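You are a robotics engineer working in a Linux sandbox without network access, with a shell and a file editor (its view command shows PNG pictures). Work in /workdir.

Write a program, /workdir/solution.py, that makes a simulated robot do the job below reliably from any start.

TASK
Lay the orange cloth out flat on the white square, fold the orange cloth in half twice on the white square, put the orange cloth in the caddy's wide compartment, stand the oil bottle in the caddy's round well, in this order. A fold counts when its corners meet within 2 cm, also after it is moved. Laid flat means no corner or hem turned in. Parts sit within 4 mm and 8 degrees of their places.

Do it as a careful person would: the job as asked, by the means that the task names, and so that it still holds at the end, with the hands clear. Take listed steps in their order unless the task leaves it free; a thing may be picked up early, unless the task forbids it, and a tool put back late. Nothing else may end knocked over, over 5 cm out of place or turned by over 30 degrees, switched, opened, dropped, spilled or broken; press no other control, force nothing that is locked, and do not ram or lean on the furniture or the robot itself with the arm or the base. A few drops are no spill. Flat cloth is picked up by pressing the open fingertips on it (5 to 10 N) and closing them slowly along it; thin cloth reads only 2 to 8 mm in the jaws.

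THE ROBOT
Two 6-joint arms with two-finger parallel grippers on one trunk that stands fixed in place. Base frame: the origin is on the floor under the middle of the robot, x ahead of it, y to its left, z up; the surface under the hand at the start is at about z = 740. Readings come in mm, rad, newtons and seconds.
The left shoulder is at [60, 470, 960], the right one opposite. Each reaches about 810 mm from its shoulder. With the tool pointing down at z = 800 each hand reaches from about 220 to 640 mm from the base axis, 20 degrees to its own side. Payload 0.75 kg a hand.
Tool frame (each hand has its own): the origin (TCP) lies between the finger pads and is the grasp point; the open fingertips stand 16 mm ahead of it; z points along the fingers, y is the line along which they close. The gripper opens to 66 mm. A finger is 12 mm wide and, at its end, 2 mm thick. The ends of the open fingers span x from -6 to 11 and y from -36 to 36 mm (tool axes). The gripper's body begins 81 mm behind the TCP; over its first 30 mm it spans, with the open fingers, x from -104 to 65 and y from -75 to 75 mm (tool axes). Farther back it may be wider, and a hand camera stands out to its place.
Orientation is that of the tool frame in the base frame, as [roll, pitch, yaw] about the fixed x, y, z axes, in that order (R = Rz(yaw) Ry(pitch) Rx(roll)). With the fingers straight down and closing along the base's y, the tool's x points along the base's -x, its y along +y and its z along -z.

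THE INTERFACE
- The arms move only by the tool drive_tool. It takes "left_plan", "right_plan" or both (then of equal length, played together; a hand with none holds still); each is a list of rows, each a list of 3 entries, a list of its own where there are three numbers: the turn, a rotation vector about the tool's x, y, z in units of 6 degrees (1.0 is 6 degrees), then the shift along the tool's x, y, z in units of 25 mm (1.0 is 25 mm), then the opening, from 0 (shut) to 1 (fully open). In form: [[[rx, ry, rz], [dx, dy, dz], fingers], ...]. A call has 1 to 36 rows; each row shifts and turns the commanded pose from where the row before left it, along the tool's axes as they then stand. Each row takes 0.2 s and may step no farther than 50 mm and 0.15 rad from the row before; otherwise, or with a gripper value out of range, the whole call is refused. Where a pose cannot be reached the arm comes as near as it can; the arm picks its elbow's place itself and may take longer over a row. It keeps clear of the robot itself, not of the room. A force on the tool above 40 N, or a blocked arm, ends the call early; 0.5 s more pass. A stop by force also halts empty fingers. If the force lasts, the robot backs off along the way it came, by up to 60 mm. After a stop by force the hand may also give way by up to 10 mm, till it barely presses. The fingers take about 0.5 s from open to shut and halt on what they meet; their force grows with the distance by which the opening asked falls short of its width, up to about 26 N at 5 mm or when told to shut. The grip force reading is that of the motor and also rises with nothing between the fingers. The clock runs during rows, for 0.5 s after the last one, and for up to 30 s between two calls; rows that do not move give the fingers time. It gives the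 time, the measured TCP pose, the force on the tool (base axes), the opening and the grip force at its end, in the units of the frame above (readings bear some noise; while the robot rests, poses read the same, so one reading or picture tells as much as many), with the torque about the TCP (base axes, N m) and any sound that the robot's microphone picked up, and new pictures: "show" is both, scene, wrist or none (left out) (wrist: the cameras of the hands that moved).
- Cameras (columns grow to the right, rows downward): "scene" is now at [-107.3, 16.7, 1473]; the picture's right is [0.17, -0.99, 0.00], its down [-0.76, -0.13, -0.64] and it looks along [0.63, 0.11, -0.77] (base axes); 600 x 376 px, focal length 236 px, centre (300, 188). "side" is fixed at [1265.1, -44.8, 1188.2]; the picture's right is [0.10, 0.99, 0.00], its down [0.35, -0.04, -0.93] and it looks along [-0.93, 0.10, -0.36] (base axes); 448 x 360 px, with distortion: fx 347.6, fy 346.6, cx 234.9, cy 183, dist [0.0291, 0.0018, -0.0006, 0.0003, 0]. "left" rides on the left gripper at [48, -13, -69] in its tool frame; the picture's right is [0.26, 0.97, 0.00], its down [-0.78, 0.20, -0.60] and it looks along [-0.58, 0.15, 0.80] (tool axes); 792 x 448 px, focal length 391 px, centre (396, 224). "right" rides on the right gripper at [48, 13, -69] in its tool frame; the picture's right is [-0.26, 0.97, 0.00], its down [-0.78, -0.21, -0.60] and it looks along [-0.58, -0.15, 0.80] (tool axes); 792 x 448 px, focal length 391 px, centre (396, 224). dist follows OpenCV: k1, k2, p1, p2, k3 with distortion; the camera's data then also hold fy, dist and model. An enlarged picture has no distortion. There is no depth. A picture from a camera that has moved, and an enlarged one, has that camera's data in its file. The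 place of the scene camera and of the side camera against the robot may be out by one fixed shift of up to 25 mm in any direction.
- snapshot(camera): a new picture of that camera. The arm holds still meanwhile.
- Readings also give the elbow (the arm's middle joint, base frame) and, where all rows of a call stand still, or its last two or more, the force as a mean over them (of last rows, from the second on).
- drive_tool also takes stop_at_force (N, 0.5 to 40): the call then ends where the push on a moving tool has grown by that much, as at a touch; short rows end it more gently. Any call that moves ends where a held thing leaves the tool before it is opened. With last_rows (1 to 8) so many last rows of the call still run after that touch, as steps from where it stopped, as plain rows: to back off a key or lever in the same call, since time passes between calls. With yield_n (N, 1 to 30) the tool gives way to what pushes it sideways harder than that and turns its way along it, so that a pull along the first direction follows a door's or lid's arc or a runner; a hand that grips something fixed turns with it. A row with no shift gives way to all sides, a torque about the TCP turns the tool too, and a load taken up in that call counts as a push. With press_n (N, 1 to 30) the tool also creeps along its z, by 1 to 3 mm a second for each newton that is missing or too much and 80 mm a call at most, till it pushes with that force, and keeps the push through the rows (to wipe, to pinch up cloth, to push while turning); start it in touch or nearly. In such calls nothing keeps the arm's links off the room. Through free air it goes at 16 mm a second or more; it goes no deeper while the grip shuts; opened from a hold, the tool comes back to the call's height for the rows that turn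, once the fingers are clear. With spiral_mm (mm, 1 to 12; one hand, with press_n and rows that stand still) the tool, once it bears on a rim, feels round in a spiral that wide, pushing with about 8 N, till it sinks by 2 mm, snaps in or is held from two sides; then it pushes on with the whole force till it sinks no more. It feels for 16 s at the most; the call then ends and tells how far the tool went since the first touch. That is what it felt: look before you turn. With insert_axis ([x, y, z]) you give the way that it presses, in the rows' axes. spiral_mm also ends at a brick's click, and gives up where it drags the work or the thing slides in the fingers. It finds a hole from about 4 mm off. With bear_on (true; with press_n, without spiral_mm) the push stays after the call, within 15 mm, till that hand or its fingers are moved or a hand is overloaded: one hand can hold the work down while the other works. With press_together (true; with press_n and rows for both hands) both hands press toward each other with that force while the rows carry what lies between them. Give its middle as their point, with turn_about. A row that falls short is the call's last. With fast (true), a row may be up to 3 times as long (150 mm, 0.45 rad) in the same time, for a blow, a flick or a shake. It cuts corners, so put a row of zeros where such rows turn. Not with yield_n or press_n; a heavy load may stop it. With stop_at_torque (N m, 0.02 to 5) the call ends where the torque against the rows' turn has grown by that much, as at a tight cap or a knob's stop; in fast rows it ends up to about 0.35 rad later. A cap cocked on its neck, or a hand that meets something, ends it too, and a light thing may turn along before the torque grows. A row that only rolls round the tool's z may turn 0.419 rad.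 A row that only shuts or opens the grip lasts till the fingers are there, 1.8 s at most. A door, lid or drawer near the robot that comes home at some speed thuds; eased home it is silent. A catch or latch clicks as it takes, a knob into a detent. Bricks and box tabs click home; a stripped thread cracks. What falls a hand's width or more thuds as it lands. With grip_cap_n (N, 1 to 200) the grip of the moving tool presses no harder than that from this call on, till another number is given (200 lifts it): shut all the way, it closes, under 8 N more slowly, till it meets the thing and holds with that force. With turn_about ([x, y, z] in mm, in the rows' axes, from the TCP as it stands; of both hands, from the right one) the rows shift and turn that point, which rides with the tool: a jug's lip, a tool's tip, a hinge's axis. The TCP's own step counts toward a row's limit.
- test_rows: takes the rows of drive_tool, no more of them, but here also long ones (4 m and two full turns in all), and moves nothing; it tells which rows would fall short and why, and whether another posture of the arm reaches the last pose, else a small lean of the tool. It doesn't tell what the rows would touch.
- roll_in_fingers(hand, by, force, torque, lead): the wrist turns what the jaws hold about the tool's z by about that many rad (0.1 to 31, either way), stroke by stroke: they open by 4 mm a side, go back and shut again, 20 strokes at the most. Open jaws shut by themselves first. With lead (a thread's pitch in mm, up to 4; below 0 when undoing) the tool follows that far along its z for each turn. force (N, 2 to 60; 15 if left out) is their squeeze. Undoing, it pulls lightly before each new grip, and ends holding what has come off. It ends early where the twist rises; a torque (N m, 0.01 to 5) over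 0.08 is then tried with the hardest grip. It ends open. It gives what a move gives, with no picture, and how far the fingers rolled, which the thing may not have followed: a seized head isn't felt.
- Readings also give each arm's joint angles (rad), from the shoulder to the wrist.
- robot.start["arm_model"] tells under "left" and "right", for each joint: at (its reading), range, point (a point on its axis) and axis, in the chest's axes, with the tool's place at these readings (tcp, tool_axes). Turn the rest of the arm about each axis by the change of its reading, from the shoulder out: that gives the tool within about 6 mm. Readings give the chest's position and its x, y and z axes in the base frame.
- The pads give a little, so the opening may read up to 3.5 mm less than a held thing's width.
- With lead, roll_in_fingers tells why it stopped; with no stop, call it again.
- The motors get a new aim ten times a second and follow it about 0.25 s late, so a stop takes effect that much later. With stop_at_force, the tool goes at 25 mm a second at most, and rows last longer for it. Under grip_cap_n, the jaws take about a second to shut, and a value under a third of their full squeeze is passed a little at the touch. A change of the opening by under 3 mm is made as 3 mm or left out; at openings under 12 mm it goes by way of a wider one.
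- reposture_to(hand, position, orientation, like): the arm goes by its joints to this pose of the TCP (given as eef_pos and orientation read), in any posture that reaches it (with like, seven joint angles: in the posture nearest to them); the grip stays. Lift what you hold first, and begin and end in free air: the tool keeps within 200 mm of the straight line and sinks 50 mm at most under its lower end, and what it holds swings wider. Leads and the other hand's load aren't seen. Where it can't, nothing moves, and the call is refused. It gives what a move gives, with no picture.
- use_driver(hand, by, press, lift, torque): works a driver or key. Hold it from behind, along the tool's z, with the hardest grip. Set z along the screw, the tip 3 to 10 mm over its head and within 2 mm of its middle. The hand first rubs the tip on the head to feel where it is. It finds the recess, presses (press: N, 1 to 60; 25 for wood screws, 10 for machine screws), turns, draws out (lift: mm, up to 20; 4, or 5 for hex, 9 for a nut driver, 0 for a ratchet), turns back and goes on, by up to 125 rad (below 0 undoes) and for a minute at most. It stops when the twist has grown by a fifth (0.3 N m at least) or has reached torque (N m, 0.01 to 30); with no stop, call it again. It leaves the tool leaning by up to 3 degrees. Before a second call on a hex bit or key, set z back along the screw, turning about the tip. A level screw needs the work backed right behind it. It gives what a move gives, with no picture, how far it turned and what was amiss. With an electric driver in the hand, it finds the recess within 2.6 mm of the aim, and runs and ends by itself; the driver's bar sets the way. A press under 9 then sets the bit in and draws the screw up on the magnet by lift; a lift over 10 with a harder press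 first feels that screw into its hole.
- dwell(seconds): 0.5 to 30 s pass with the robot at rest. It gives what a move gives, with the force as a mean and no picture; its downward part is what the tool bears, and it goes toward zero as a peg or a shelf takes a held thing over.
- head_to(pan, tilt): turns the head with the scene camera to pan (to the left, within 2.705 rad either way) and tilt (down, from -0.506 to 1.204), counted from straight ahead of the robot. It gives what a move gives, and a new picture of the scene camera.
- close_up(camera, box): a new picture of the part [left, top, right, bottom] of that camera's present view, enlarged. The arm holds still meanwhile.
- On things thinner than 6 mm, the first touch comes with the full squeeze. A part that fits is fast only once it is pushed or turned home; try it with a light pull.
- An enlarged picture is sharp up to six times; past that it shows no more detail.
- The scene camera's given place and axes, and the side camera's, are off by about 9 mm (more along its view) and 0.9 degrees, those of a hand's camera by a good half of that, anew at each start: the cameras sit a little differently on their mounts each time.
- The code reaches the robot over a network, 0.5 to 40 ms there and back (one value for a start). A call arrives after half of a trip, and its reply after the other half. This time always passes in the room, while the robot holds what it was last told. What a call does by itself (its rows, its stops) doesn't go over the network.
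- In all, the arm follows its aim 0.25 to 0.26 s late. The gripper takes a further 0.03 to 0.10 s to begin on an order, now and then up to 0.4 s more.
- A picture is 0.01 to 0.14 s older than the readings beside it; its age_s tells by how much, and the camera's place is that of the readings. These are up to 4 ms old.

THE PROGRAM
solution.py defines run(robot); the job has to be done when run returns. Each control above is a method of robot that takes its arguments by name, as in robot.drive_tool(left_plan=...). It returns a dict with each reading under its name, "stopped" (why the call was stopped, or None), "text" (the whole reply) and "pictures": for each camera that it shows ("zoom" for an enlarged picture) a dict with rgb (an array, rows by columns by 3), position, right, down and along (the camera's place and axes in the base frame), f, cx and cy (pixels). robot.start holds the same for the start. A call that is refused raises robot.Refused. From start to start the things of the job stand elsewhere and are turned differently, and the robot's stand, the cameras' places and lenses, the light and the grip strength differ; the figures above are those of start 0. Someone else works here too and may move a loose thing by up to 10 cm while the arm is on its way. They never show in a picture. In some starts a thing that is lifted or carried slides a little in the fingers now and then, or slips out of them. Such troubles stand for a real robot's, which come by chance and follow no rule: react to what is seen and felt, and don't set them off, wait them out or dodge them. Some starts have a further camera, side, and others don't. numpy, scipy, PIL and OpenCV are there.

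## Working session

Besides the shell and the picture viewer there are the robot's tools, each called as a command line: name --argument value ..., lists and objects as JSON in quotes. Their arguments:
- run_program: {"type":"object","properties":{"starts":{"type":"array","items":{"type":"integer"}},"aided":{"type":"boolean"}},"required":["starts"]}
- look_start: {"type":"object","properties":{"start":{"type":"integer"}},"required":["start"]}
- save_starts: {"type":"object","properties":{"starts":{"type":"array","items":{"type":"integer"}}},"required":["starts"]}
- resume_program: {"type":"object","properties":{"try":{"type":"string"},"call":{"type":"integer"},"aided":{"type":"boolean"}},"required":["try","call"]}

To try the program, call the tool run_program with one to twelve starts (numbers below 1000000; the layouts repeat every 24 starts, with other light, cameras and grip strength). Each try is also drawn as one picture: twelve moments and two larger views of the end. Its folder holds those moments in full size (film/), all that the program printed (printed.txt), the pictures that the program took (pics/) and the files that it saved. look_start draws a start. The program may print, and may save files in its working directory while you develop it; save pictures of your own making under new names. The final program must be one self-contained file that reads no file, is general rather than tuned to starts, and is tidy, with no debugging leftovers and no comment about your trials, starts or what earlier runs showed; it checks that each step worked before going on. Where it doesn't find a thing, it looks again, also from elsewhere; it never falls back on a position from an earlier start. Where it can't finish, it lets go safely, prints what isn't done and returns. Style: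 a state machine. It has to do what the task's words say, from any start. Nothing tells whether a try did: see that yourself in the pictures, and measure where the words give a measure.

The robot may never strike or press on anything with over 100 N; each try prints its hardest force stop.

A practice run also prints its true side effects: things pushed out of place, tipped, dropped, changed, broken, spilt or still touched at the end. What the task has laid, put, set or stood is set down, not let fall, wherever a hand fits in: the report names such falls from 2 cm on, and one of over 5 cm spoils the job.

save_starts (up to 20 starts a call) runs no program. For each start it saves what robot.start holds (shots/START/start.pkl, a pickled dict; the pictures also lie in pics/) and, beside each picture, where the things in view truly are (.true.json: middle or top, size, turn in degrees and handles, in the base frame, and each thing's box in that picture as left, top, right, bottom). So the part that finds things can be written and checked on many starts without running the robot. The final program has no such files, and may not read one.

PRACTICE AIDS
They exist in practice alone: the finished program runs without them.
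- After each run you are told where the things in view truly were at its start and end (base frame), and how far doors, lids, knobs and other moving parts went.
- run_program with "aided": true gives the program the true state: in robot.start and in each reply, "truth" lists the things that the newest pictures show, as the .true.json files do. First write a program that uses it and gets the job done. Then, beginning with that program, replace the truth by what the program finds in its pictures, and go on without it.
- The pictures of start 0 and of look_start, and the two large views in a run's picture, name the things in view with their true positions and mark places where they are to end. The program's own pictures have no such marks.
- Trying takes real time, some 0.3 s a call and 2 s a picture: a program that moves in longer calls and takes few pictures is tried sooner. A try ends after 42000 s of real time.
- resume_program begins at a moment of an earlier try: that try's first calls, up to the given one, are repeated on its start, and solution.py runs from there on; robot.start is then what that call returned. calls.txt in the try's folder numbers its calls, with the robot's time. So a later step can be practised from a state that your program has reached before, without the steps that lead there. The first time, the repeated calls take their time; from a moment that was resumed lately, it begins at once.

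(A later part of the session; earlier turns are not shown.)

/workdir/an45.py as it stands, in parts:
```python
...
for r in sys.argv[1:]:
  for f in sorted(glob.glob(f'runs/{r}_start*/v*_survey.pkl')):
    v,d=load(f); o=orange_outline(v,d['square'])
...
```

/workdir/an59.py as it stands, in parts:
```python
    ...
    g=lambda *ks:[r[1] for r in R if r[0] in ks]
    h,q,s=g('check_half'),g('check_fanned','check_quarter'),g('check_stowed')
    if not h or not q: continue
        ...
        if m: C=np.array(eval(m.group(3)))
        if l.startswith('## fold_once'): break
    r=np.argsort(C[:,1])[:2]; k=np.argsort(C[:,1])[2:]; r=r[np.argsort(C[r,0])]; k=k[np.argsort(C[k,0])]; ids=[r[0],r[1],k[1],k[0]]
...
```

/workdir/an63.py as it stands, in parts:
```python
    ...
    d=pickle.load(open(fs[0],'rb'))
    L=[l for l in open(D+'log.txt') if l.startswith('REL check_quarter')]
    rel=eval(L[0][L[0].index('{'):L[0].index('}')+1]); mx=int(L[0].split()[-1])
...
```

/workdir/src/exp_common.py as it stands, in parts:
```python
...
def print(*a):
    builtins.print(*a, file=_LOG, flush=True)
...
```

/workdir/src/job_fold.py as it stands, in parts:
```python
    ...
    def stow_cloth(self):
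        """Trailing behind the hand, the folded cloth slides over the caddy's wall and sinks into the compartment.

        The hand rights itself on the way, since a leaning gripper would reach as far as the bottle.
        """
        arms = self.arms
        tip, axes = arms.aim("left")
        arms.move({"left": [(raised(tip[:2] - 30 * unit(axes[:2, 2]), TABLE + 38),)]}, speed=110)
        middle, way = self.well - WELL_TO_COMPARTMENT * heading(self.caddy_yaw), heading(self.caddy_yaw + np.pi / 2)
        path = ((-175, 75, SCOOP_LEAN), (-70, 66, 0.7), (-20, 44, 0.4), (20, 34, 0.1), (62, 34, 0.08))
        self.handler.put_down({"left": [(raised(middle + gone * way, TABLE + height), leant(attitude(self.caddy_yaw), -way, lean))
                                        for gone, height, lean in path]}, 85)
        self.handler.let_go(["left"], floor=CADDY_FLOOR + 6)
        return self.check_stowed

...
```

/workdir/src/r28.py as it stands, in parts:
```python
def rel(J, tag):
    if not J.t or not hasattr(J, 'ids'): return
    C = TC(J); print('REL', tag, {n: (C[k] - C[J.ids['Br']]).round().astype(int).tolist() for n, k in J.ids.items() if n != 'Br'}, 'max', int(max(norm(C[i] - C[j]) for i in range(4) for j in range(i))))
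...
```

View /workdir/pics/m.png

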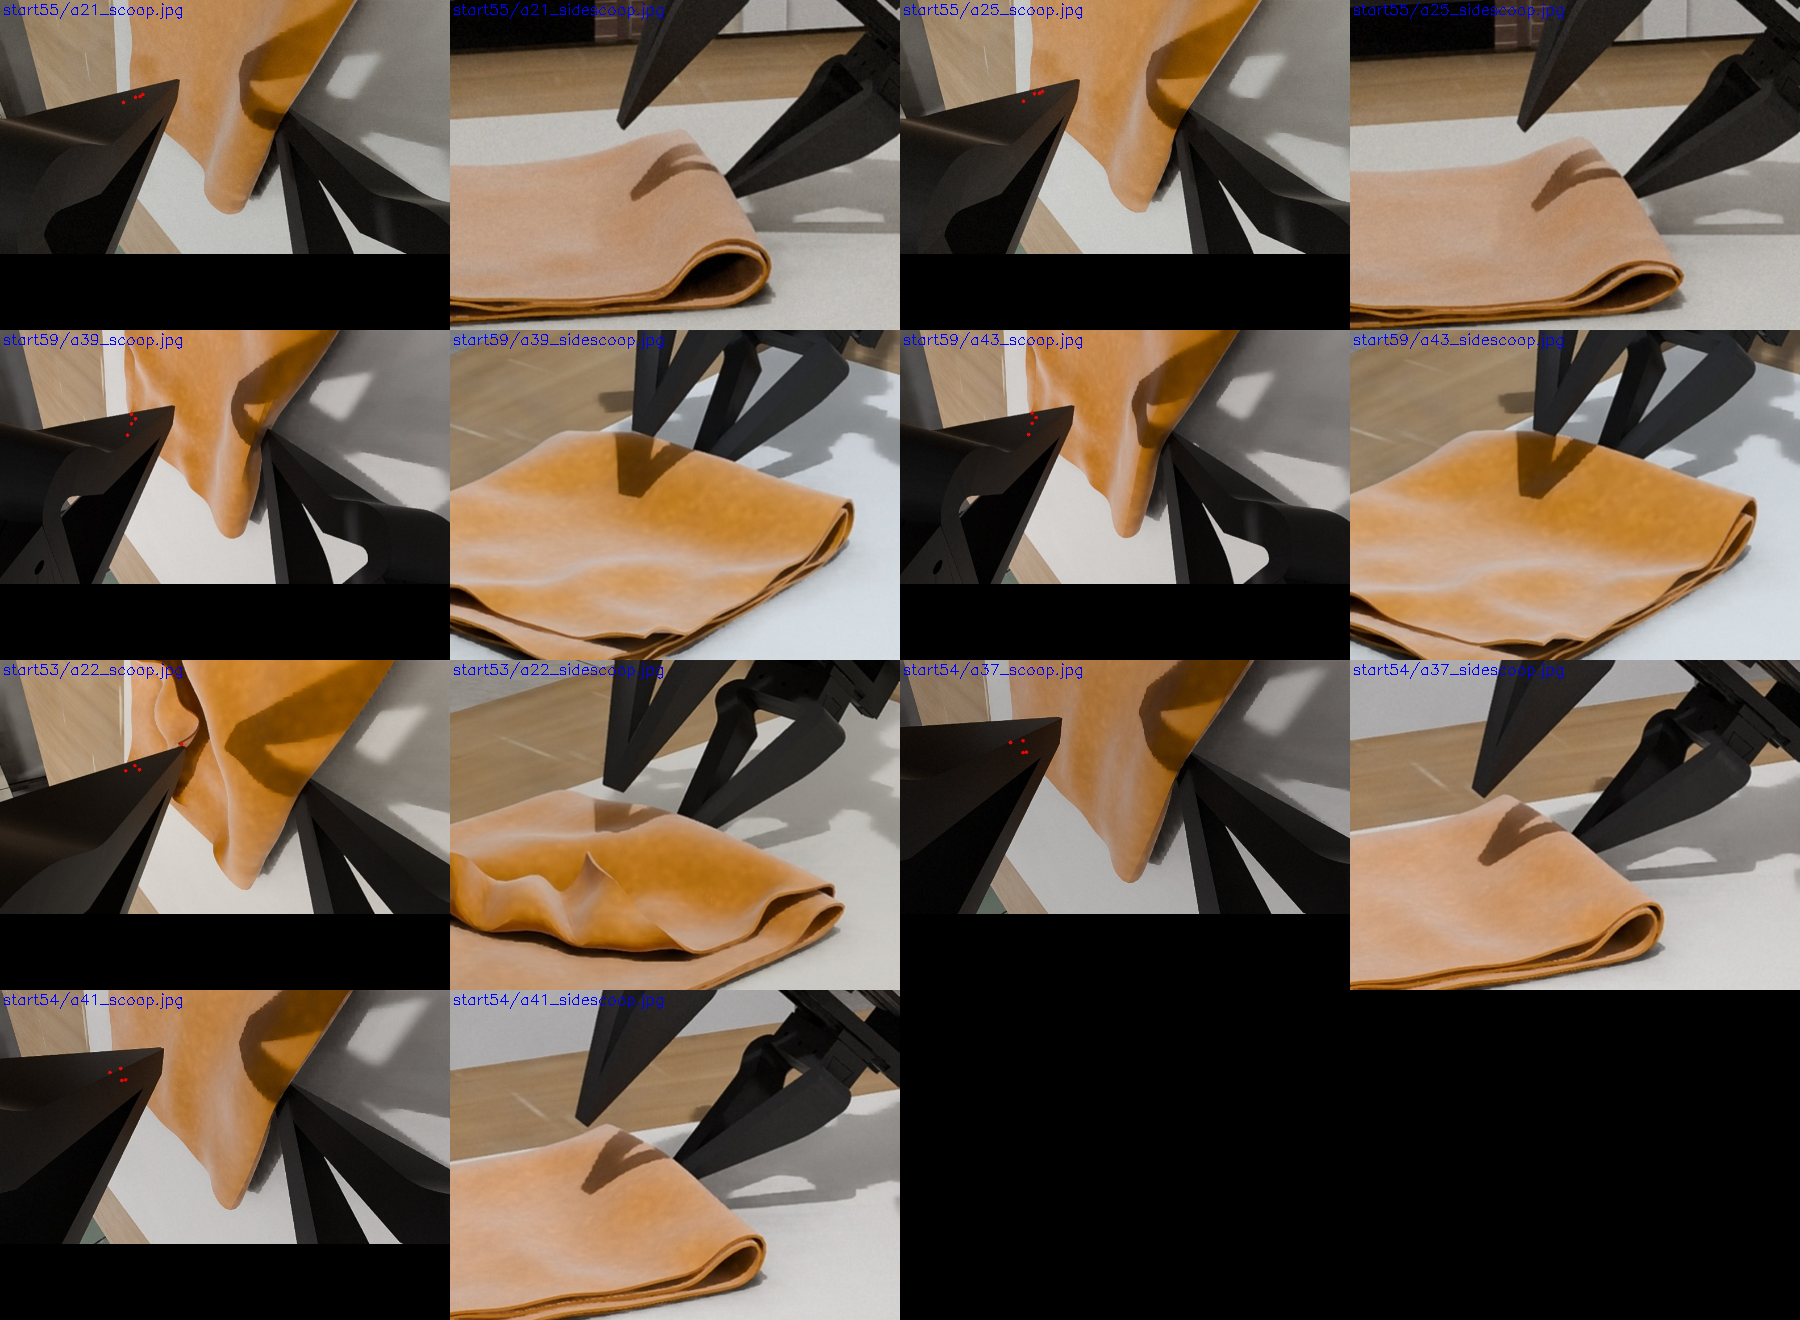

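```bash
cd /workdir; cat > an67.py <<'E'
# an67.py RUNS: near-corner cuts at the flat state, and corner offsets (rel. Br) at strip / quarter / caddy
import re,glob,sys,numpy as np
for r in sys.argv[1:]:
    for D in sorted(glob.glob(f'runs/{r}_start*/')):
        L=open(D+'log.txt').read()
        for part_i,m in enumerate(re.finditer(r'## fold_once',L)):
            pre=L[:m.start()]; post=L[m.end():]; nx=post.find('## fold_once'); post=post[:nx] if nx>0 else post
            sh=re.findall(r'sheet sides \[(.*?)\].*?cuts \[(.*?)\]',pre)[-1]
            R=[(t,eval(d),int(mx)) for t,d,mx in re.findall(r'REL (\w+) (\{.*?\}) max (\d+)',post)]
            if not R: continue
            h=next((d for t,d,_ in R if t=='check_half'),None); q=[(d,mx) for t,d,mx in R if t=='check_quarter']; s=[(d,mx) for t,d,mx in R if t=='check_stowed']
            f=lambda v:'%3d,%3d,%2d'%tuple(v)
            out=f'{r}/{D[14:-1]:>2} n{pre.count("## lay_t")}+{pre.count("## lay_a")} cut'+''.join('%3.0f'%float(c) for c in sh[1].split())+' sd'+''.join('%4.0f'%float(c) for c in sh[0].split()[::2])
            if h: out+=' | r'+f(h['Tr'])+' l'+f(np.subtract(h['Tl'],h['Bl']))
            if q: out+=' | '+' '.join(f(q[0][0][k]) for k in ('Tr','Tl','Bl'))+' =%3d'%q[0][1]
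            if s: out+=' | '+' '.join(f(s[0][0][k]) for k in ('Tr','Tl','Bl'))+' =%3d'%s[0][1]
            print(out, '*' if (q and q[0][1]>20) or (s and s[0][1]>20) else '')
E
python3 an67.py 045 050 056 057 060
```

```text
045/24 n2+3 cut  2  0  4  4 sd 308 310 | r -5, -5,16 l 12, -5, 3 |  -4, -7,12  -7,-12,14 -13,-13,13 = 22 |  -2, -4,13  -4, -4,14  -3,  2,15 = 15 *
045/25 n1+1 cut  1  3  3 -0 sd 318 311 | r  0,  4, 8 l  6,  2,-1 |  -2, -1, 0  -1, -7,14   2,  3,12 = 15 |   1, -4, 0   1, -7,15   6,  9, 9 = 17 
045/26 n3+1 cut  2  2 -0  2 sd 285 289 | r  3, -2, 3 l  6, -1, 6 |   1, -3, 1   5,  5, 2   6,  8, 7 = 13 |   1, -2, 1   4,  0, 1  11, 12, 6 = 17 
045/27 n3+1 cut  1  0  0  3 sd 313 308 | r  5,  5, 5 l  6,  4, 0 |   3,  2, 3   9, -2, 6   9,  9, 6 = 14 |   0, -2, 4   6, -3, 8   9, 17, 4 = 21 *
045/28 n2+1 cut  0  8  0  2 sd 314 314 | r 13,  7,-5 l  1,  5, 8 |  14,  4,-5  28, 15,-5  31, 32,-2 = 44 |   7,  1,-1  20, 27,-1  20, 46, 2 = 50 *
045/32 n1+3 cut  4  0  6  2 sd 319 314 | r 11, -5,17 l -7,-10,18 |  19,-12, 2  14,-16, 0  14,-17, 9 = 23 |  17,-13, 2  13,-15, 2  17, -7,11 = 21 *
045/37 n2+2 cut  1  3  2  4 sd 309 306 | r  3,  4, 0 l  9,  1, 2 |   2,  2, 1   1,-10, 3  -1,  3,15 = 17 |  -1, -2, 0   0, -8, 6  -2,  5,15 = 16 
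045/40 n1+1 cut  2  1  0  2 sd 292 296 | r  5, -2, 1 l  5, -2, 1 |   4, -1, 2  -2, -9, 0   0, -8, 4 = 10 |   1, -2, 2  -4, -6, 2   0, -1, 7 =  8 
045/41 n1+1 cut  2  2  2  3 sd 312 302 | r  7, -6, 1 l  5, -9, 8 |   6, -7, 1   6,  4, 3   3,  0,15 = 15 |   1, -9, 2   6, 11, 2   3,  8,16 = 22 *
045/42 n1+1 cut  1  3 -0  3 sd 294 294 | r  4,  7, 7 l  4,  6, 5 |   3,  5, 0  -3,-19, 0   6,  2,10 = 24 |   1,  2, 2  -5,-13, 2  -2,  2,11 = 17 *
045/43 n1+1 cut  3  4  4  3 sd 289 296 | r  6,  6, 3 l  0,  0, 4 |   5,  4, 1   7,  2, 8  15,  8, 9 = 19 |   1,  1, 1   3,  0, 8  17, 18, 8 = 26 *
045/47 n1+2 cut  4 -0  3  2 sd 292 293 | r  3,  5,10 l  3,  0, 2 |   5,  1, 5   3, -5, 7  12,  9, 5 = 16 |   3,  3, 7   2,  3, 8  11, 24, 1 = 26 *
050/29 n2+1 cut  3  0  4  3 sd 302 306 | r  0,  0,14 l  6, -3, 0 |   1, -3, 6  -1,  5,11   2,  7,13 = 14 |   2, -3, 5  -2,  2,13   3,  6,13 = 14 
050/30 n3+0 cut  1  4  3  0 sd 318 310 | r  4,  3,-2 l  7, 10, 2 |   4,  2,-1 -11, -4,12 -11, 13,14 = 23 |  -7, -1, 1 -14, -8,21 -15,  6,21 = 26 *
050/31 n2+0 cut  1  2  4  2 sd 307 310 | r  6, -5, 3 l  5, -3, 0 |   4, -5, 3   2,  9, 4   5,  4, 8 = 14 |   4, -4, 3   2,  5, 4   4,  3, 9 = 10 
050/34 n1+1 cut  4  2 -2  0 sd 300 289 | r -1, -1, 6 l  3, -4, 9 |  -2, -3, 1 -12,-24, 0  -6,-13, 8 = 26 *
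050/35 n1+0 cut  2  3  1  3 sd 311 312 | r 10,  2,-1 l  6,  5, 3 |   7,  1, 1   2,-11, 1   1, -1,10 = 13 |   3, -4, 3  -1,-10, 3   0, -2,10 = 10 
050/36 n2+3 cut  3  2  8  3 sd 283 293 | r  6, -1, 4 l -5, -7, 5 |   3, -3, 2 -19,-12, 9  -8,-14,14 = 24 *
050/38 n1+0 cut  2  0  4  2 sd 316 316 | r  1,  6,11 l 12,  1, 2 |   2,  4, 8  -6,  1, 5  -2, 14, 3 = 14 |  -1,  0, 8  -7, -3, 6  -2, 13, 3 = 17 
050/39 n1+1 cut  0  3 -0  1 sd 296 286 | r -4,  8,16 l  3, -5,13 |  -1,  5,13 -11,  3, 3  -6,  3,16 = 17 |  -5,  3,15 -12, -9, 0 -13, -5,10 = 20 
050/44 n3+2 cut  3  2  1  2 sd 313 318 | r-10,  9,20 l  6, -4, 2 |  -1, -5, 9   0, -3,10   1,  3,13 = 13 |   2, -4, 9   0, -5, 9   0, -2,12 = 12 
050/46 n2+0 cut  0  1 -1  3 sd 290 293 | r  3,  2, 3 l 10,  0, 5 |   0,  1, 2  -1, -2, 1  -4, 12,10 = 16 |   0, -2, 1  -2, -5, 0  -6,  2, 7 = 10 
056/24 n0+3 cut  2  4  1  2 sd 292 288 | r  4,  6, 4 l 29, 19, 2 |   2,  6, 4 -15, 55,20 -34, 74,22 = 84 |   1,  2, 6 -21,-13, 0 -31, -3,19 = 36 *
056/25 n0+3 cut  4  4  2  2 sd 292 286 | r  2, 11, 4 l-15, 12,14 |   1, 10, 2 -15,-15, 0  -5,  6,16 = 29 |   3, 12, 2 -14,-14, 0   1, 20,21 = 42 *
056/26 n0+7 cut  2  1  0  4 sd 284 292 | r  4, -4, 3 l -1, -3,14 |   1, -3, 2 -11, -2, 2  -4,  0,12 = 12 |   2, -4, 2 -12, -6, 2  -4, 43,18 = 52 *
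056/27 n1+2 cut  2  4  1  1 sd 317 312 | r  0,  2, 2 l 13,  2,16 |   1,  0, 2  -7, -8, 0  -2, 10, 3 = 18 |   0, -1, 2  -6, -7, 1  -3,  3, 3 = 10 
056/28 n0+4 cut  2 -0  3  3 sd 307 306 | r  8, -3, 5 l  4,-12,19 |   7, -4, 3  -1, 14, 3   2,  7,23 = 24 |   6, -5, 2  -5,  8, 3   3,  4,19 = 19 *
056/33 n0+4 cut  4  2  4  1 sd 293 291 | r  2, 17,17 l  3, -2, 0 |   1, 15,13  -8,  5,23  -3,  9,23 = 24 |   1, 16,11  -8,  3,24  -2,  7,24 = 25 *
056/34 n1+6 cut  2  3 -1  2 sd 288 289 | r 21, -7, 8 l -1, -6,16 |  14,-15, 4  -3,  2, 2   7,-11,15 = 24 |  15,-15, 2  -2, -1, 3  10,-12,14 = 22 *
056/36 n0+3 cut  1  0  2  1 sd 292 292 | r  6,  2, 2 l  4,  2, 3 |   5,  1, 2  -7, -8, 5  -2, 22, 4 = 30 |   3, -2, 2  -7, -8, 5   1, 15, 4 = 24 *
056/37 n1+4 cut  2  5  4  3 sd 312 310 | r -7, 14,19 l  8,  7,-4 |  -5,  7,13 -13, -1,16  -4, 20,10 = 23 |  -8,  9,18 -18,  6,16  -8, 27,10 = 29 *
056/45 n0+4 cut  4  3  1  1 sd 318 315 | r -1, -2, 9 l  2, -6, 4 |  -3, -7, 0   0, -4, 2   4, -6, 3 =  7 |   1, -5, 2   2, -5, 5   6, -5, 6 =  9 
056/47 n0+5 cut  1  3 -0  1 sd 291 291 | r  3,  1, 2 l -1, -4, 8 |   0,  0, 2  -6,  2, 2   0,  3, 7 =  7 |  -1, -1, 2  -4, -4, 1   1,  1, 7 =  9 
057/24 n1+2 cut  3 10  2  2 sd 317 319 | r  5,  5, 0 l  6,  4, 4 |   3,  3, 1  -6,-11, 4  -1,  6, 4 = 17 |   1,  0, 1  -7,-13, 5  -3,  0, 5 = 15 
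057/25 n1+2 cut  3  8 -0  2 sd 293 285 | r  2,  7, 1 l  9,  1,11 |  -1,  2, 2  -1, -7, 0  -2, -1,10 = 11 |   0,  0, 2  -2, -7, 1  -6, -4,10 = 12 
057/26 n2+0 cut  3  0  4  2 sd 314 309 | r  1,  6,10 l  3,  1, 0 |   1,  4,10  -9, -7,12  -3,  5,10 = 16 |  -1,  2,11  -9, -7,12  -5,  0,11 = 16 
057/27 n1+0 cut  0  4  2  2 sd 292 290 | r  7,  6, 0 l  6,  1, 2 |   4,  2, 1   2, -3, 5   4,  1, 5 =  6 |   3,  0, 1   3, -1, 6   6,  4, 6 =  9 
057/28 n2+0 cut  3 -1  3  3 sd 311 311 | r  2,  0, 9 l  4,  4, 2 |   3, -2, 3  -8,-11, 4  -3, -3, 5 = 14 |   5, -2, 3  -5,-11, 6  -4, -7, 7 = 13 
057/32 n1+0 cut  5  1  7  1 sd 316 310 | r  1,  1,14 l  3,-11,-2 |   0, -2,10  -4, -1, 9  -1, -2,11 = 11 |   0, -3, 9  -4, -3,10   0, -1,10 = 11 
057/34 n4+2 cut  2  2  6  2 sd 312 319 | r  2, -4, 1 l  3, -5, 0 |   2, -3, 1  -9,  2, 9  -9,  4,12 = 17 |   2, -3, 1  -9, -2,10  -4,  8,13 = 17 
057/36 n2+1 cut  2  2  2  2 sd 313 315 | r  9, -1, 2 l  2,  2, 1 |   2,  1, 0  -6,  1, 9  -1,  8,11 = 13 |   2, -2, 2  -3, -2,10   1,  3,12 = 12 
057/37 n1+1 cut  2 -1 -0  4 sd 314 306 | r  1, -1, 6 l  3,  3, 8 |   2, -2, 6  -3, -9, 4   3,  3, 8 = 14 |   3, -2, 6  -1, -7, 5   2,  1, 9 =  9 
057/45 n2+3 cut  2  1  0  2 sd 311 308 | r 19,-10, 8 l  3, -4,14 |  16,-11, 8  25,  6, 3  25,  9,16 = 31 |  13, -2, 9  20, 10,-3  20, 12,13 = 26 *
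057/47 n1+1 cut  1  3 -1  0 sd 289 297 | r  3, -4, 2 l -2, -9,15 |   2, -5, 2  -4,  5, 3   0,  5, 5 = 11 |   2, -4, 2   4, 15, 5  10, 17, 7 = 23 *
060/48 n2+2 cut  2  2  3  3 sd 308 303 | r  2,  3, 8 l  4, -1, 0 |   1,  2, 9  -6, -7, 8  -4,  3, 9 = 12 |   0,  2, 9  -6, -7, 8  -8,  1,12 = 14 
060/49 n0+3 cut  2  8  2  4 sd 316 307 | r  6,  2,-1 l  1,  7, 2 |   5,  1, 2  -2,-10, 6   3,  3,11 = 14 |   4, -1, 2  -2,-11, 8   0, -1,14 = 14 
060/51 n1+2 cut  3  6  0  2 sd 313 311 | r 18,  1,-9 l  6,  5, 3 |   8,  0,-1   6,  2, 6   6, 14, 6 = 16 |   5, -2, 1   3, -1, 5   7, 15, 5 = 17 
060/52 n2+1 cut  1  1  4  3 sd 304 304 | r  7,  8, 9 l  7,  5, 1 |   4,  4, 2   1, -2, 9   5, 11, 9 = 15 |   2, -1, 4   2, -4,10   8, 10, 9 = 15 
060/53 n0+2 cut  3  4  0  3 sd 306 301 | r  4, -8, 0 l 63, 25, 0 |   2, -9,-1   4, -8, 8 -71, 72,23 =111 |   3, -8,-1   5, -8, 9  -7,  7, 4 = 19 *
060/54 n3+1 cut  4  4  1  4 sd 286 297 | r  3, -2, 2 l  0, -6, 9 |   2, -3, 2  -7, -8,-1  -5,-12, 8 = 15 |   3, -2, 2  -5, -6, 1  -3, -7,10 = 12 
060/55 n2+2 cut  0  2  2  2 sd 303 306 | r  7, -3, 1 l  3, -7,10 |   3, -5, 2  -8,  9, 3   2,  0,16 = 18 |   3, -3, 1  -9,  9, 4   3,  2,16 = 18 
060/57 n0+1 cut  4 -0  2  1 sd 308 316 | r -1, -3, 9 l  3, -3, 1 |  -2, -2, 5  -6, -7, 6  -3, -7, 8 = 11 |   0, -2, 6  -3, -3, 7   0, -1, 8 =  8 
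060/58 n1+0 cut  2  3  2  4 sd 321 311 | r -1, -4, 5 l  5, -5, 0 |   0, -5, 3  -6, -5, 0  -5, -4, 3 =  7 |   2, -4, 3  -2, -6, 3  -2, -5, 4 =  7 
060/59 n2+1 cut  1  1 -2  4 sd 290 290 | r -2, 11,11 l  2,  0,17 |   2,  5, 7  -2, -6, 1   7, 15,16 = 27 |   0,  1, 4   1, -2, 5  15, 26,16 = 34 *
```

```bash
cd /workdir; cat src/base.py; sed -n 1,135p src/vision.py; diff -r old/v12 src | grep -c '^[<>]'; ls old/v12
```

```text
"""Lay a cloth flat, fold it twice, put it in a caddy and stand a bottle in the caddy's well.

Lengths are in mm and angles in rad, in the base frame. A pose is (tip, axes): the point between
the fingertips and the tool's axes as columns.
"""
import collections
import itertools
import copy
import itertools
import re

import cv2
import numpy as np
from scipy import ndimage, optimize
from scipy.spatial.transform import Rotation

HANDS = ("left", "right")
SIDE = {"left": 1.0, "right": -1.0}
OTHER = {"left": "right", "right": "left"}
SHOULDER = {hand: np.array([60.0, 470.0 * SIDE[hand], 960.0]) for hand in HANDS}
UPPER_ARM, FOREARM, WRIST_TO_TIP, TCP_TO_TIP = 305.9, 300.0, 216.0, 16.0
WRIST_REACH, TIP_REACH = 586.0, 772.0
LOWEST_ELBOW = (302.0, 47.0)
FRICTION = np.array([1.5, 3.3, 5.9, 3.2, 2.8, 3.1]) / 1000
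LOADED_FRICTION = np.array([0.0, 9.7, 0.0, 0.0, 0.0, 0.0]) / 1000
SAG = np.array([0.0, 20.2, 12.9, 0.0, 0.0, 0.0]) / 1000
COMPLIANCE = np.array([0.0, 2.2, 3.0, 0.0, 12.0, 0.0]) / 1e6  # rad per N mm
REVERSAL = np.array([1.0, 3.0, 3.0, 3.0, 3.0, 3.0]) / 1000
FULL_OPEN = 66.0
FINGER_CORNERS = np.array([[8.3, -33.8, 0.0], [8.3, 33.8, 0.0]])
STAND_FRONT, STAND_TOP = 208.0, 833.0
UP = np.array([0.0, 0.0, 1.0])

TABLE = 740.0
TABLE_FRONT, TABLE_RIGHT = 300.0, 550.0  # from the middle of the white square
SQUARE = 380.0
CLOTH = 300.0
CADDY_TOP, CADDY_FLOOR = TABLE + 40.0, TABLE + 6.0
COMPARTMENT = np.array([196.0, 190.0])
WELL, WELL_TO_COMPARTMENT = 41.5, 126.5
BOTTLE, BOTTLE_HEIGHT, CAP, CAP_HEIGHT = 40.0, 114.0, 23.5, 16.0


# ---------------------------------------------------------------- geometry

def norm(v):
    return float(np.linalg.norm(v))


def unit(v):
    return np.asarray(v, float) / (norm(v) + 1e-12)


def heading(angle):
    return np.array([np.cos(angle), np.sin(angle)])


def bearing(v):
    return float(np.arctan2(v[1], v[0]))


def wrapped(angle, period=2 * np.pi):
    return (angle + period / 2) % period - period / 2


def cross2(a, b):
    return a[..., 0] * b[..., 1] - a[..., 1] * b[..., 0]


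def turned(points, angle):
    c, s = np.cos(angle), np.sin(angle)
    return np.asarray(points, float) @ np.array([[c, s], [-s, c]])


def raised(points, z):
    points = np.asarray(points, float)[..., :2]
    return np.concatenate([points, np.full_like(points[..., :1], z)], -1)


def rectangle(middle, size, yaw=0.0):
    return middle[:2] + turned(np.array([[-0.5, -0.5], [0.5, -0.5], [0.5, 0.5], [-0.5, 0.5]]) * size, yaw)


def spin(vector):
    return cv2.Rodrigues(np.asarray(vector, float))[0]


def attitude(yaw=0.0, tilt=0.0):
    """Tool axes with the fingers down, leaning by tilt toward the heading yaw; the jaws close level."""
    return spin(UP * yaw) @ spin([0.0, -tilt, 0.0]) @ np.diag([-1.0, 1.0, -1.0])


# ---------------------------------------------------------------- the arms

def radial(hand, point):
    return bearing(np.asarray(point)[:2] - SHOULDER[hand][:2])


def extension(hand, tip, axes):
    """How far the arm is stretched; low poses count for more, since the elbow stays above the shoulder."""
    wrist = tip - WRIST_TO_TIP * axes[:, 2] - SHOULDER[hand]
    from_elbow = np.hypot(max(norm(wrist[:2]) - LOWEST_ELBOW[0], 0.0), min(wrist[2] - LOWEST_ELBOW[1], 0.0))
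    return max(norm(wrist), WRIST_REACH + from_elbow - (FOREARM - 8.0))


def joint_lines(hand, tip, axes):
    """A point on each joint's axis, and the axis, with the elbow up."""
    shoulder, wrist = SHOULDER[hand], tip - WRIST_TO_TIP * axes[:, 2]
    along, length = unit(wrist - shoulder), norm(wrist - shoulder)
    across = unit(np.cross(UP, along))
    foot = (UPPER_ARM ** 2 - FOREARM ** 2 + length ** 2) / (2 * length)
    elbow = shoulder + foot * along + np.sqrt(max(UPPER_ARM ** 2 - foot ** 2, 0.0)) * np.cross(along, across)
    forearm = unit(wrist - elbow)
    return ([shoulder, shoulder, elbow, wrist, wrist, wrist],
            [UP, across, across, forearm, unit(np.cross(forearm, axes[:, 2])), axes[:, 2]])


def wrist_bend(hand, tip, axes):
    """How far the tool is bent from the forearm's line, below zero if upward; at zero the wrist locks."""
    _, lines = joint_lines(hand, tip, axes)
    normal = np.cross(lines[3], axes[:, 2])
    return float(np.sign(normal @ lines[1]) * np.arctan2(norm(normal), lines[3] @ axes[:, 2]))


def wrist_roll(hand, tip, axes):
    """The angle of the last joint, which can't pass half a turn."""
    bend = joint_lines(hand, tip, axes)[1][4]
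    return float(np.arctan2(np.cross(axes[:, 1], bend) @ axes[:, 2], bend @ axes[:, 1]))


def swing_and_twist(hand, before, after):
    """The swing of the tool's z and the twist about it from one pose to another, the way round that the wrist can go."""
    normal = np.cross(before[1][:, 2], after[1][:, 2])
    swing = unit(normal) * np.arctan2(norm(normal), before[1][:, 2] @ after[1][:, 2])
    swung = spin(swing) @ before[1]
    twist = bearing(swung.T @ after[1][:, 0])
    roll = wrist_roll(hand, *before)
    roll += wrapped(wrist_roll(hand, after[0], swung) - roll) - twist
    return swing, twist + 2 * np.pi * np.round(roll / (2 * np.pi))


def displaced(lines, offsets, tip, axes):
    """The pose after each joint has turned by its offset."""
    for point, axis, angle in list(zip(*lines, offsets))[::-1]:
        turn = spin(axis * angle)
        tip, axes = point + turn @ (tip - point), turn @ axes
    return tip, axes


def within_reach(hand, tip, axes):
    """The axes, leant away from the shoulder or toward it just as far as the arm needs."""
    across = raised(heading(radial(hand, tip) + np.pi / 2), 0.0)
    for _ in range(180):
        if extension(hand, tip, axes) <= WRIST_REACH:
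            break
        axes = spin(-0.01 * across) @ axes
    for _ in range(90):
        back = spin(0.01 * across) @ axes
        if wrist_bend(hand, tip, axes) >= 0.3 or extension(hand, tip, back) > WRIST_REACH:
            break
        axes = back
    return axes


def lean_from(partner, place, yaw):
    """The tilt that keeps a hand's body clear of the other hand."""
    if partner is None:
        return 0.0
    toward = partner[:2] - place[:2]
    return float(heading(yaw) @ unit(toward) * np.interp(norm(toward), [220.0, 310.0], [0.45, 0.0]))


def level_attitude(hand, tip, yaw, partner=None):
    """The most upright (yaw, tilt) with level jaws, as near to yaw as the arm reaches; or None."""
    outward = radial(hand, tip)
    wanted = wrapped(yaw - outward, np.pi)
    for share in np.linspace(1.0, 0.0, 11):
        swing = wanted * share
        for tilt in np.arange(max(0.0, lean_from(partner, tip, outward + swing)), 0.81, 0.02):
            if extension(hand, tip, attitude(outward + swing, tilt)) <= WRIST_REACH - 3:
                if abs(np.sin(swing)) * np.sin(tilt) < 0.3:
                    return outward + swing, tilt
                break
    return None


def joint_turns(lines, before, after):
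    """How far each joint turns on a short way between two poses."""
    effect = np.array([np.append(np.cross(axis, after[0] - point), 200 * axis) for point, axis in zip(*lines)]).T
    change = np.append(after[0] - before[0], 200 * Rotation.from_matrix(after[1] @ before[1].T).as_rotvec())
    return np.linalg.solve(effect.T @ effect + 25 * np.eye(6), effect.T @ change)


def levers(lines, place):
    """For each joint, the lever of a downward force at this place."""
    return np.array([axis @ np.cross(place - point, -UP) for point, axis in zip(*lines)])


def joint_lag(lines, tip, axes, trend, push):
    """How far each joint rests from its command: by weight, by friction against its trend (-1 to 1) and by a push down."""
    load = levers(lines, tip - 120 * axes[:, 2]) / 500
    return SAG * load - trend * (FRICTION + LOADED_FRICTION * load) - push * COMPLIANCE * levers(lines, tip)


class Arms:
    """Drives both hands to true poses, allowing for the joints' offsets, sag and friction."""

    def __init__(self, robot):
        self.robot = robot
        self.last = robot.start
        self.offsets = {hand: np.zeros(6) for hand in HANDS}
        self.trend = {hand: np.zeros(6) for hand in HANDS}
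        self.opening = {hand: self.width(hand) if self.width(hand) > 12 else 0.0 for hand in HANDS}
        self.sent, self.aims, self.unsure = {}, {}, set()
        for hand in HANDS:
            self.take_over(hand)

    def take_over(self, hand):
        """Rows are relative to the robot's own command; this makes that command known, as after a stop."""
        tip, axes = self.pose(hand)
        self.trend[hand] = np.zeros(6)
        for retreat in (0.0, 20.0):
            self.aims[hand] = tip + retreat * unit(SHOULDER[hand] - tip), axes
            self.sent[hand] = sent_tip, sent_axes = self.command(hand, self.aims[hand], self.trend[hand], 0.0)
            try:
                self.last = self.robot.reposture_to(
                    hand=hand, position=(sent_tip - TCP_TO_TIP * sent_axes[:, 2]).tolist(),
                    orientation=Rotation.from_matrix(sent_axes).as_euler("xyz").tolist(), like=self.last[hand + "_joint angles"])
                self.unsure.discard(hand)
                return
            except self.robot.Refused:
                continue
        self.sent[hand], self.aims[hand] = self.reading(hand), self.pose(hand)
        self.unsure.add(hand)

    def command(self, hand, pose, trend, push):
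        """What the robot has to be told for the tool to come to rest in this true pose."""
        lines = joint_lines(hand, *pose)
        return displaced(lines, -self.offsets[hand] - joint_lag(lines, *pose, trend, push), *pose)

    def reading(self, hand):
        axes = Rotation.from_euler("xyz", self.last[hand + "_orientation"]).as_matrix()
        return np.array(self.last[hand + "_eef_pos"]) + TCP_TO_TIP * axes[:, 2], axes

    def pose(self, hand):
        reading = self.reading(hand)
        return displaced(joint_lines(hand, *reading), self.offsets[hand], *reading)

    def aim(self, hand):
        return self.aims[hand]

    def miss(self, hand):
        return self.pose(hand)[0] - self.aims[hand][0]

    def width(self, hand):
        return self.last[hand + "_grip_width"]

    def rows(self, hand, track):
        """The rows for a track, the command and trend that they end with, and whether they fell behind."""
        rows, behind = [], False
        (tip, axes), before, trend = self.sent[hand], self.aims[hand], self.trend[hand]
        for *wanted, opening, push in track:
            lines = joint_lines(hand, *wanted)
            trend = np.clip(trend + joint_turns(lines, before, wanted) / REVERSAL, -1, 1)
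            if push:
                trend[1:3] = np.sign(levers(lines, wanted[0])[1:3])
            new_tip, new_axes = self.command(hand, wanted, trend, push)
            shift = axes.T @ (new_tip - TCP_TO_TIP * new_axes[:, 2] - tip + TCP_TO_TIP * axes[:, 2])
            turn = Rotation.from_matrix(axes.T @ new_axes).as_rotvec()
            behind = norm(shift) > 50.0 or norm(turn) > 0.152
            shift = shift * min(1.0, 49.5 / (norm(shift) + 1e-9)) * (norm(shift) > 0.02)
            turn = turn * min(1.0, 0.148 / (norm(turn) + 1e-9)) * (norm(turn) > 1e-4)
            rows.append([(np.degrees(turn) / 6).tolist(), (shift / 25).tolist(),
                         float(np.clip(opening / FULL_OPEN, 0, 1))])
            new_axes = axes @ spin(turn)
            tip, axes = tip + axes @ shift + TCP_TO_TIP * (new_axes[:, 2] - axes[:, 2]), new_axes
            before = wanted
        return rows, (tip, axes), trend, behind

    def play(self, tracks, through_slips=True, **options):
        """Plays a (tip, axes, opening, downward push) for each row and hand. False if something cut it short.

        Thin cloth that settles in the jaws reads like a slip, so the caller checks whether it is really gone.
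        """
        count = len(next(iter(tracks.values())))
        first, spare = 0, 3
        while first < count:
            plans = {hand: self.rows(hand, track[first:first + 36]) for hand, track in tracks.items()}
            if spare and count - first < 36 and any(plan[3] for plan in plans.values()):
                tracks = {hand: track + track[-1:] for hand, track in tracks.items()}
                count, spare = count + 1, spare - 1
                continue
            self.last = self.robot.drive_tool(**{hand + "_plan": plans[hand][0] for hand in plans}, **options)
            stopped = self.last["stopped"] or ""
            cut = bool(stopped) or "out of reach" in self.last["text"]
            for hand, (rows, end, trend, _) in plans.items():
                self.sent[hand], self.trend[hand], self.opening[hand] = end, trend, rows[-1][2] * FULL_OPEN
                self.aims[hand] = tracks[hand][first + len(rows) - 1][:2]
            for hand in HANDS if cut else ():
                self.take_over(hand)
            slip = re.search(r"row (\d+).*left the tool", stopped)
            if cut and not (slip and through_slips):
                return False
            first += int(slip.group(1)) if slip else 36
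        return True

    def move(self, paths, speed=220.0, push=0.0, **options):
        """Moves hands together through equally many waypoints (tip, axes, opening); None keeps a value."""
        now = {hand: (*self.aim(hand), self.opening[hand]) for hand in paths}
        tracks = {hand: [] for hand in paths}
        for points in zip(*paths.values()):
            goals, turns, count = {}, {}, 1.0
            for hand, point in zip(paths, points):
                tip, axes, opening = (old if new is None else new
                                      for old, new in zip(now[hand], (*point, None, None)))
                tip = tip - unit(tip - SHOULDER[hand]) * max(0.0, norm(tip - SHOULDER[hand]) - TIP_REACH)
                goals[hand] = (tip, within_reach(hand, tip, axes), opening)
                turns[hand] = swing_and_twist(hand, now[hand][:2], goals[hand][:2])
                count = max(count, norm(tip - now[hand][0]) / (0.2 * speed), norm(np.append(*turns[hand])) / 0.135)
            for share in np.linspace(0, 1, int(np.ceil(count - 1e-6)) + 1)[1:]:
                for hand in paths:
                    tip = now[hand][0] + share * (goals[hand][0] - now[hand][0])
                    swing, twist = turns[hand]
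                    axes = within_reach(hand, tip, spin(share * swing) @ now[hand][1] @ spin(share * twist * UP))
                    opening = goals[hand][2]
                    if opening > 12:
                        opening = max(12.0, now[hand][2] + share * (opening - now[hand][2]))
                    tracks[hand].append((tip, axes, opening, push))
            now = goals
        return self.play(tracks, **options)

    def rest(self, hands, rows=1, **options):
        return self.play({hand: [(*self.aim(hand), self.opening[hand], 0.0)] * rows for hand in hands}, **options)


# ---------------------------------------------------------------- pictures

class View:
    """A picture with the place and axes of its camera."""

    def __init__(self, picture):
        self.rgb = np.asarray(picture["rgb"], np.float32)
        self.position = np.array(picture["position"], float)
        u, _, vt = np.linalg.svd(np.column_stack([picture[k] for k in ("right", "down", "along")]))
        self.axes = u @ vt
        self.f = float(picture["f"])
        self.centre = np.array([picture["cx"], picture["cy"]], float) - 0.5
        self.size = np.array(self.rgb.shape[1::-1])

    def placed(self, position, axes):
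        other = copy.copy(self)
        other.position, other.axes = position, axes
        return other

    def project(self, points):
        local = (np.asarray(points, float) - self.position) @ self.axes
        return self.centre + self.f * local[..., :2] / np.maximum(local[..., 2:], 1.0)

    def rays(self, pixels):
        flat = (np.asarray(pixels, float) - self.centre) / self.f
        return np.concatenate([flat, np.ones_like(flat[..., :1])], -1) @ self.axes.T

    def on_plane(self, pixels, z):
        rays = self.rays(pixels)
        return self.position[:2] + rays[..., :2] * (z - self.position[2]) / np.minimum(rays[..., 2:], -1e-3)

    def inside(self, pixels, margin=0):
        return np.all((pixels >= margin) & (pixels <= self.size - 1 - margin), -1)

    def clear_of_stand(self, pixels):
        return self.on_plane(pixels, STAND_TOP)[..., 0] > STAND_FRONT

    def region(self, corners):
        """The pixels that a flat convex outline covers."""
        corners = np.asarray(corners, float)
        rim = np.concatenate([np.linspace(a, b, 20) for a, b in zip(corners, np.roll(corners, -1, 0))])
        rim = rim[(rim - self.position) @ self.axes[:, 2] > 20]
        mask = np.zeros(self.rgb.shape[:2], np.uint8)
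        if len(rim) > 2:
            cv2.fillConvexPoly(mask, cv2.convexHull(np.round(self.project(rim)).astype(np.int32)), 1)
        return mask > 0


def sample(image, pixels):
    pixels = np.asarray(pixels, float)
    return ndimage.map_coordinates(image, [pixels[..., 1], pixels[..., 0]], order=1, mode="nearest")


def warmth(rgb):
    return (rgb[..., 0] - rgb[..., 2]) / (rgb[..., 0] + rgb[..., 2] + 6.0)


def square_rim(view, middle, slack=90.0, z=TABLE):
    """Pixels on the border between the white square and the wood."""
    rgb = cv2.GaussianBlur(view.rgb, (0, 0), 1.0)
    warm, blue = warmth(rgb), rgb[..., 2]
    core = view.region(raised(rectangle(middle, SQUARE - 120), z))
    if core.sum() < 200:
        return np.zeros((0, 2))
    level = np.percentile(blue[core], 85)
    white = np.median(warm[core & (blue > 0.8 * level)])
    around = view.region(raised(rectangle(middle, SQUARE + 250), z)) & (warm > white + 0.05) & (blue > 0.3 * level)
    if around.sum() < 200:
        return np.zeros((0, 2))
    wood = np.median(warm[around])
    pale = (warm < (white + wood) / 2) & (blue > 0.45 * level)
    labels, count = ndimage.label(cv2.morphologyEx(pale.astype(np.uint8), cv2.MORPH_OPEN, np.ones((5, 5))))
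    mask = labels == 1 + np.argmax(np.bincount(labels[core], minlength=count + 2)[1:])
    outlines, _ = cv2.findContours(mask.astype(np.uint8), cv2.RETR_EXTERNAL, cv2.CHAIN_APPROX_NONE)
    if not outlines:
        return np.zeros((0, 2))
    pixels = max(outlines, key=len)[::4, 0].astype(float)
    near_rim = np.abs(np.abs(view.on_plane(pixels, z) - middle[:2]).max(1) - SQUARE / 2) < slack
    pixels = pixels[view.inside(pixels, 8) & near_rim & view.clear_of_stand(pixels)]
    soft = cv2.GaussianBlur(mask.astype(np.float32), (0, 0), 3.0)
    outward = -np.stack([sample(np.gradient(soft, axis=a), pixels) for a in (1, 0)], -1)
    outward /= np.linalg.norm(outward, axis=1, keepdims=True) + 1e-9
    steps = np.linspace(-4, 4, 33)
    profile = sample(blue, pixels[:, None] + steps[:, None] * outward[:, None])
    share = (profile - profile[:, -1:]) / np.maximum(profile[:, :1] - profile[:, -1:], 1.0)
    edge = pixels + outward * (np.clip(share, 0, 1).mean(1, keepdims=True) - 0.5) * 8.25
    beyond = sample(warm, pixels + 6 * outward)
    good = (np.abs(beyond - wood) < 0.6 * (wood - white)) & (profile[:, -1] > 0.3 * profile[:, 0])
    return edge[good & (profile[:, -1] < 0.92 * profile[:, 0])]


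def rim_misfit(view, pixels, middle, yaw, z=TABLE):
    """How many pixels each rim point lies off the nearest side of the square."""
    local = turned(view.on_plane(pixels, z) - middle[:2], -yaw)
    side = np.argmax(np.stack([-local[:, 1], local[:, 0], local[:, 1], -local[:, 0]]), 0)
    corners = raised(rectangle(middle, SQUARE, yaw), z) - view.position
    normals = np.cross(corners, np.roll(corners, -1, 0))
    normals /= np.linalg.norm((normals @ view.axes)[:, :2], axis=1, keepdims=True)
    return view.f * np.sum(view.rays(pixels) * normals[side], 1)


def rough_square(view):
    """The middle of the square from its far and side edges (the robot may hide the near one), or None."""
    step = 5.0
    grid = np.stack(np.meshgrid(np.arange(150, 950, step), np.arange(-500, 500, step), indexing="ij"), -1)
    pixels = view.project(raised(grid, TABLE))
    blue = np.log(sample(view.rgb[..., 2], pixels) + 10)
    half, contrasts = SQUARE / 2 / step, []
    for size, outward in (((4, 56), (1, 0)), ((56, 4), (0, 1)), ((56, 4), (0, -1))):
        band = ndimage.uniform_filter(blue, size, mode="nearest")
        inner, outer = (ndimage.shift(band, -np.multiply(outward, half + d), order=0, mode="nearest") for d in (-3, 3))
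        contrasts.append(np.minimum(inner - outer, 0.8))
    score = np.min(contrasts, 0) + 0.2 * np.mean(contrasts, 0)
    best = np.unravel_index(np.argmax(score), score.shape)
    return grid[best] if np.min(contrasts, 0)[best] > 0.06 else None


def finger_corners(views):
    """The pixels of the open fingertips' top corners, from what stays dark in all of a hand's pictures."""
    grey = np.max([view.rgb.mean(2) for view in views], 0)
    rows, columns = np.indices(grey.shape)
    corners = []
    for expected in views[0].project(FINGER_CORNERS):
        window = np.hypot(columns - expected[0], rows - expected[1]) < 85
        dark = window & (grey < 0.45 * np.percentile(grey[window], 80))
        labels, count = ndimage.label(cv2.morphologyEx(dark.astype(np.uint8), cv2.MORPH_OPEN, np.ones((3, 3))))
        if not count:
            return None
        pixels = np.argwhere(labels == 1 + np.argmax(np.bincount(labels.ravel())[1:]))[:, ::-1]
        height = pixels @ unit((0.5 * np.sign(views[0].centre[0] - expected[0]), -1))
        corners.append(pixels[height > height.max() - 1.5].mean(0))
        if norm(corners[-1] - expected) > 75:
            return None
65
base.py
cloth.py
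grip.py
handling.py
job_bottle.py
job_flat.py
job_fold.py
job_look.py
main.py
things.py
vision.py
```

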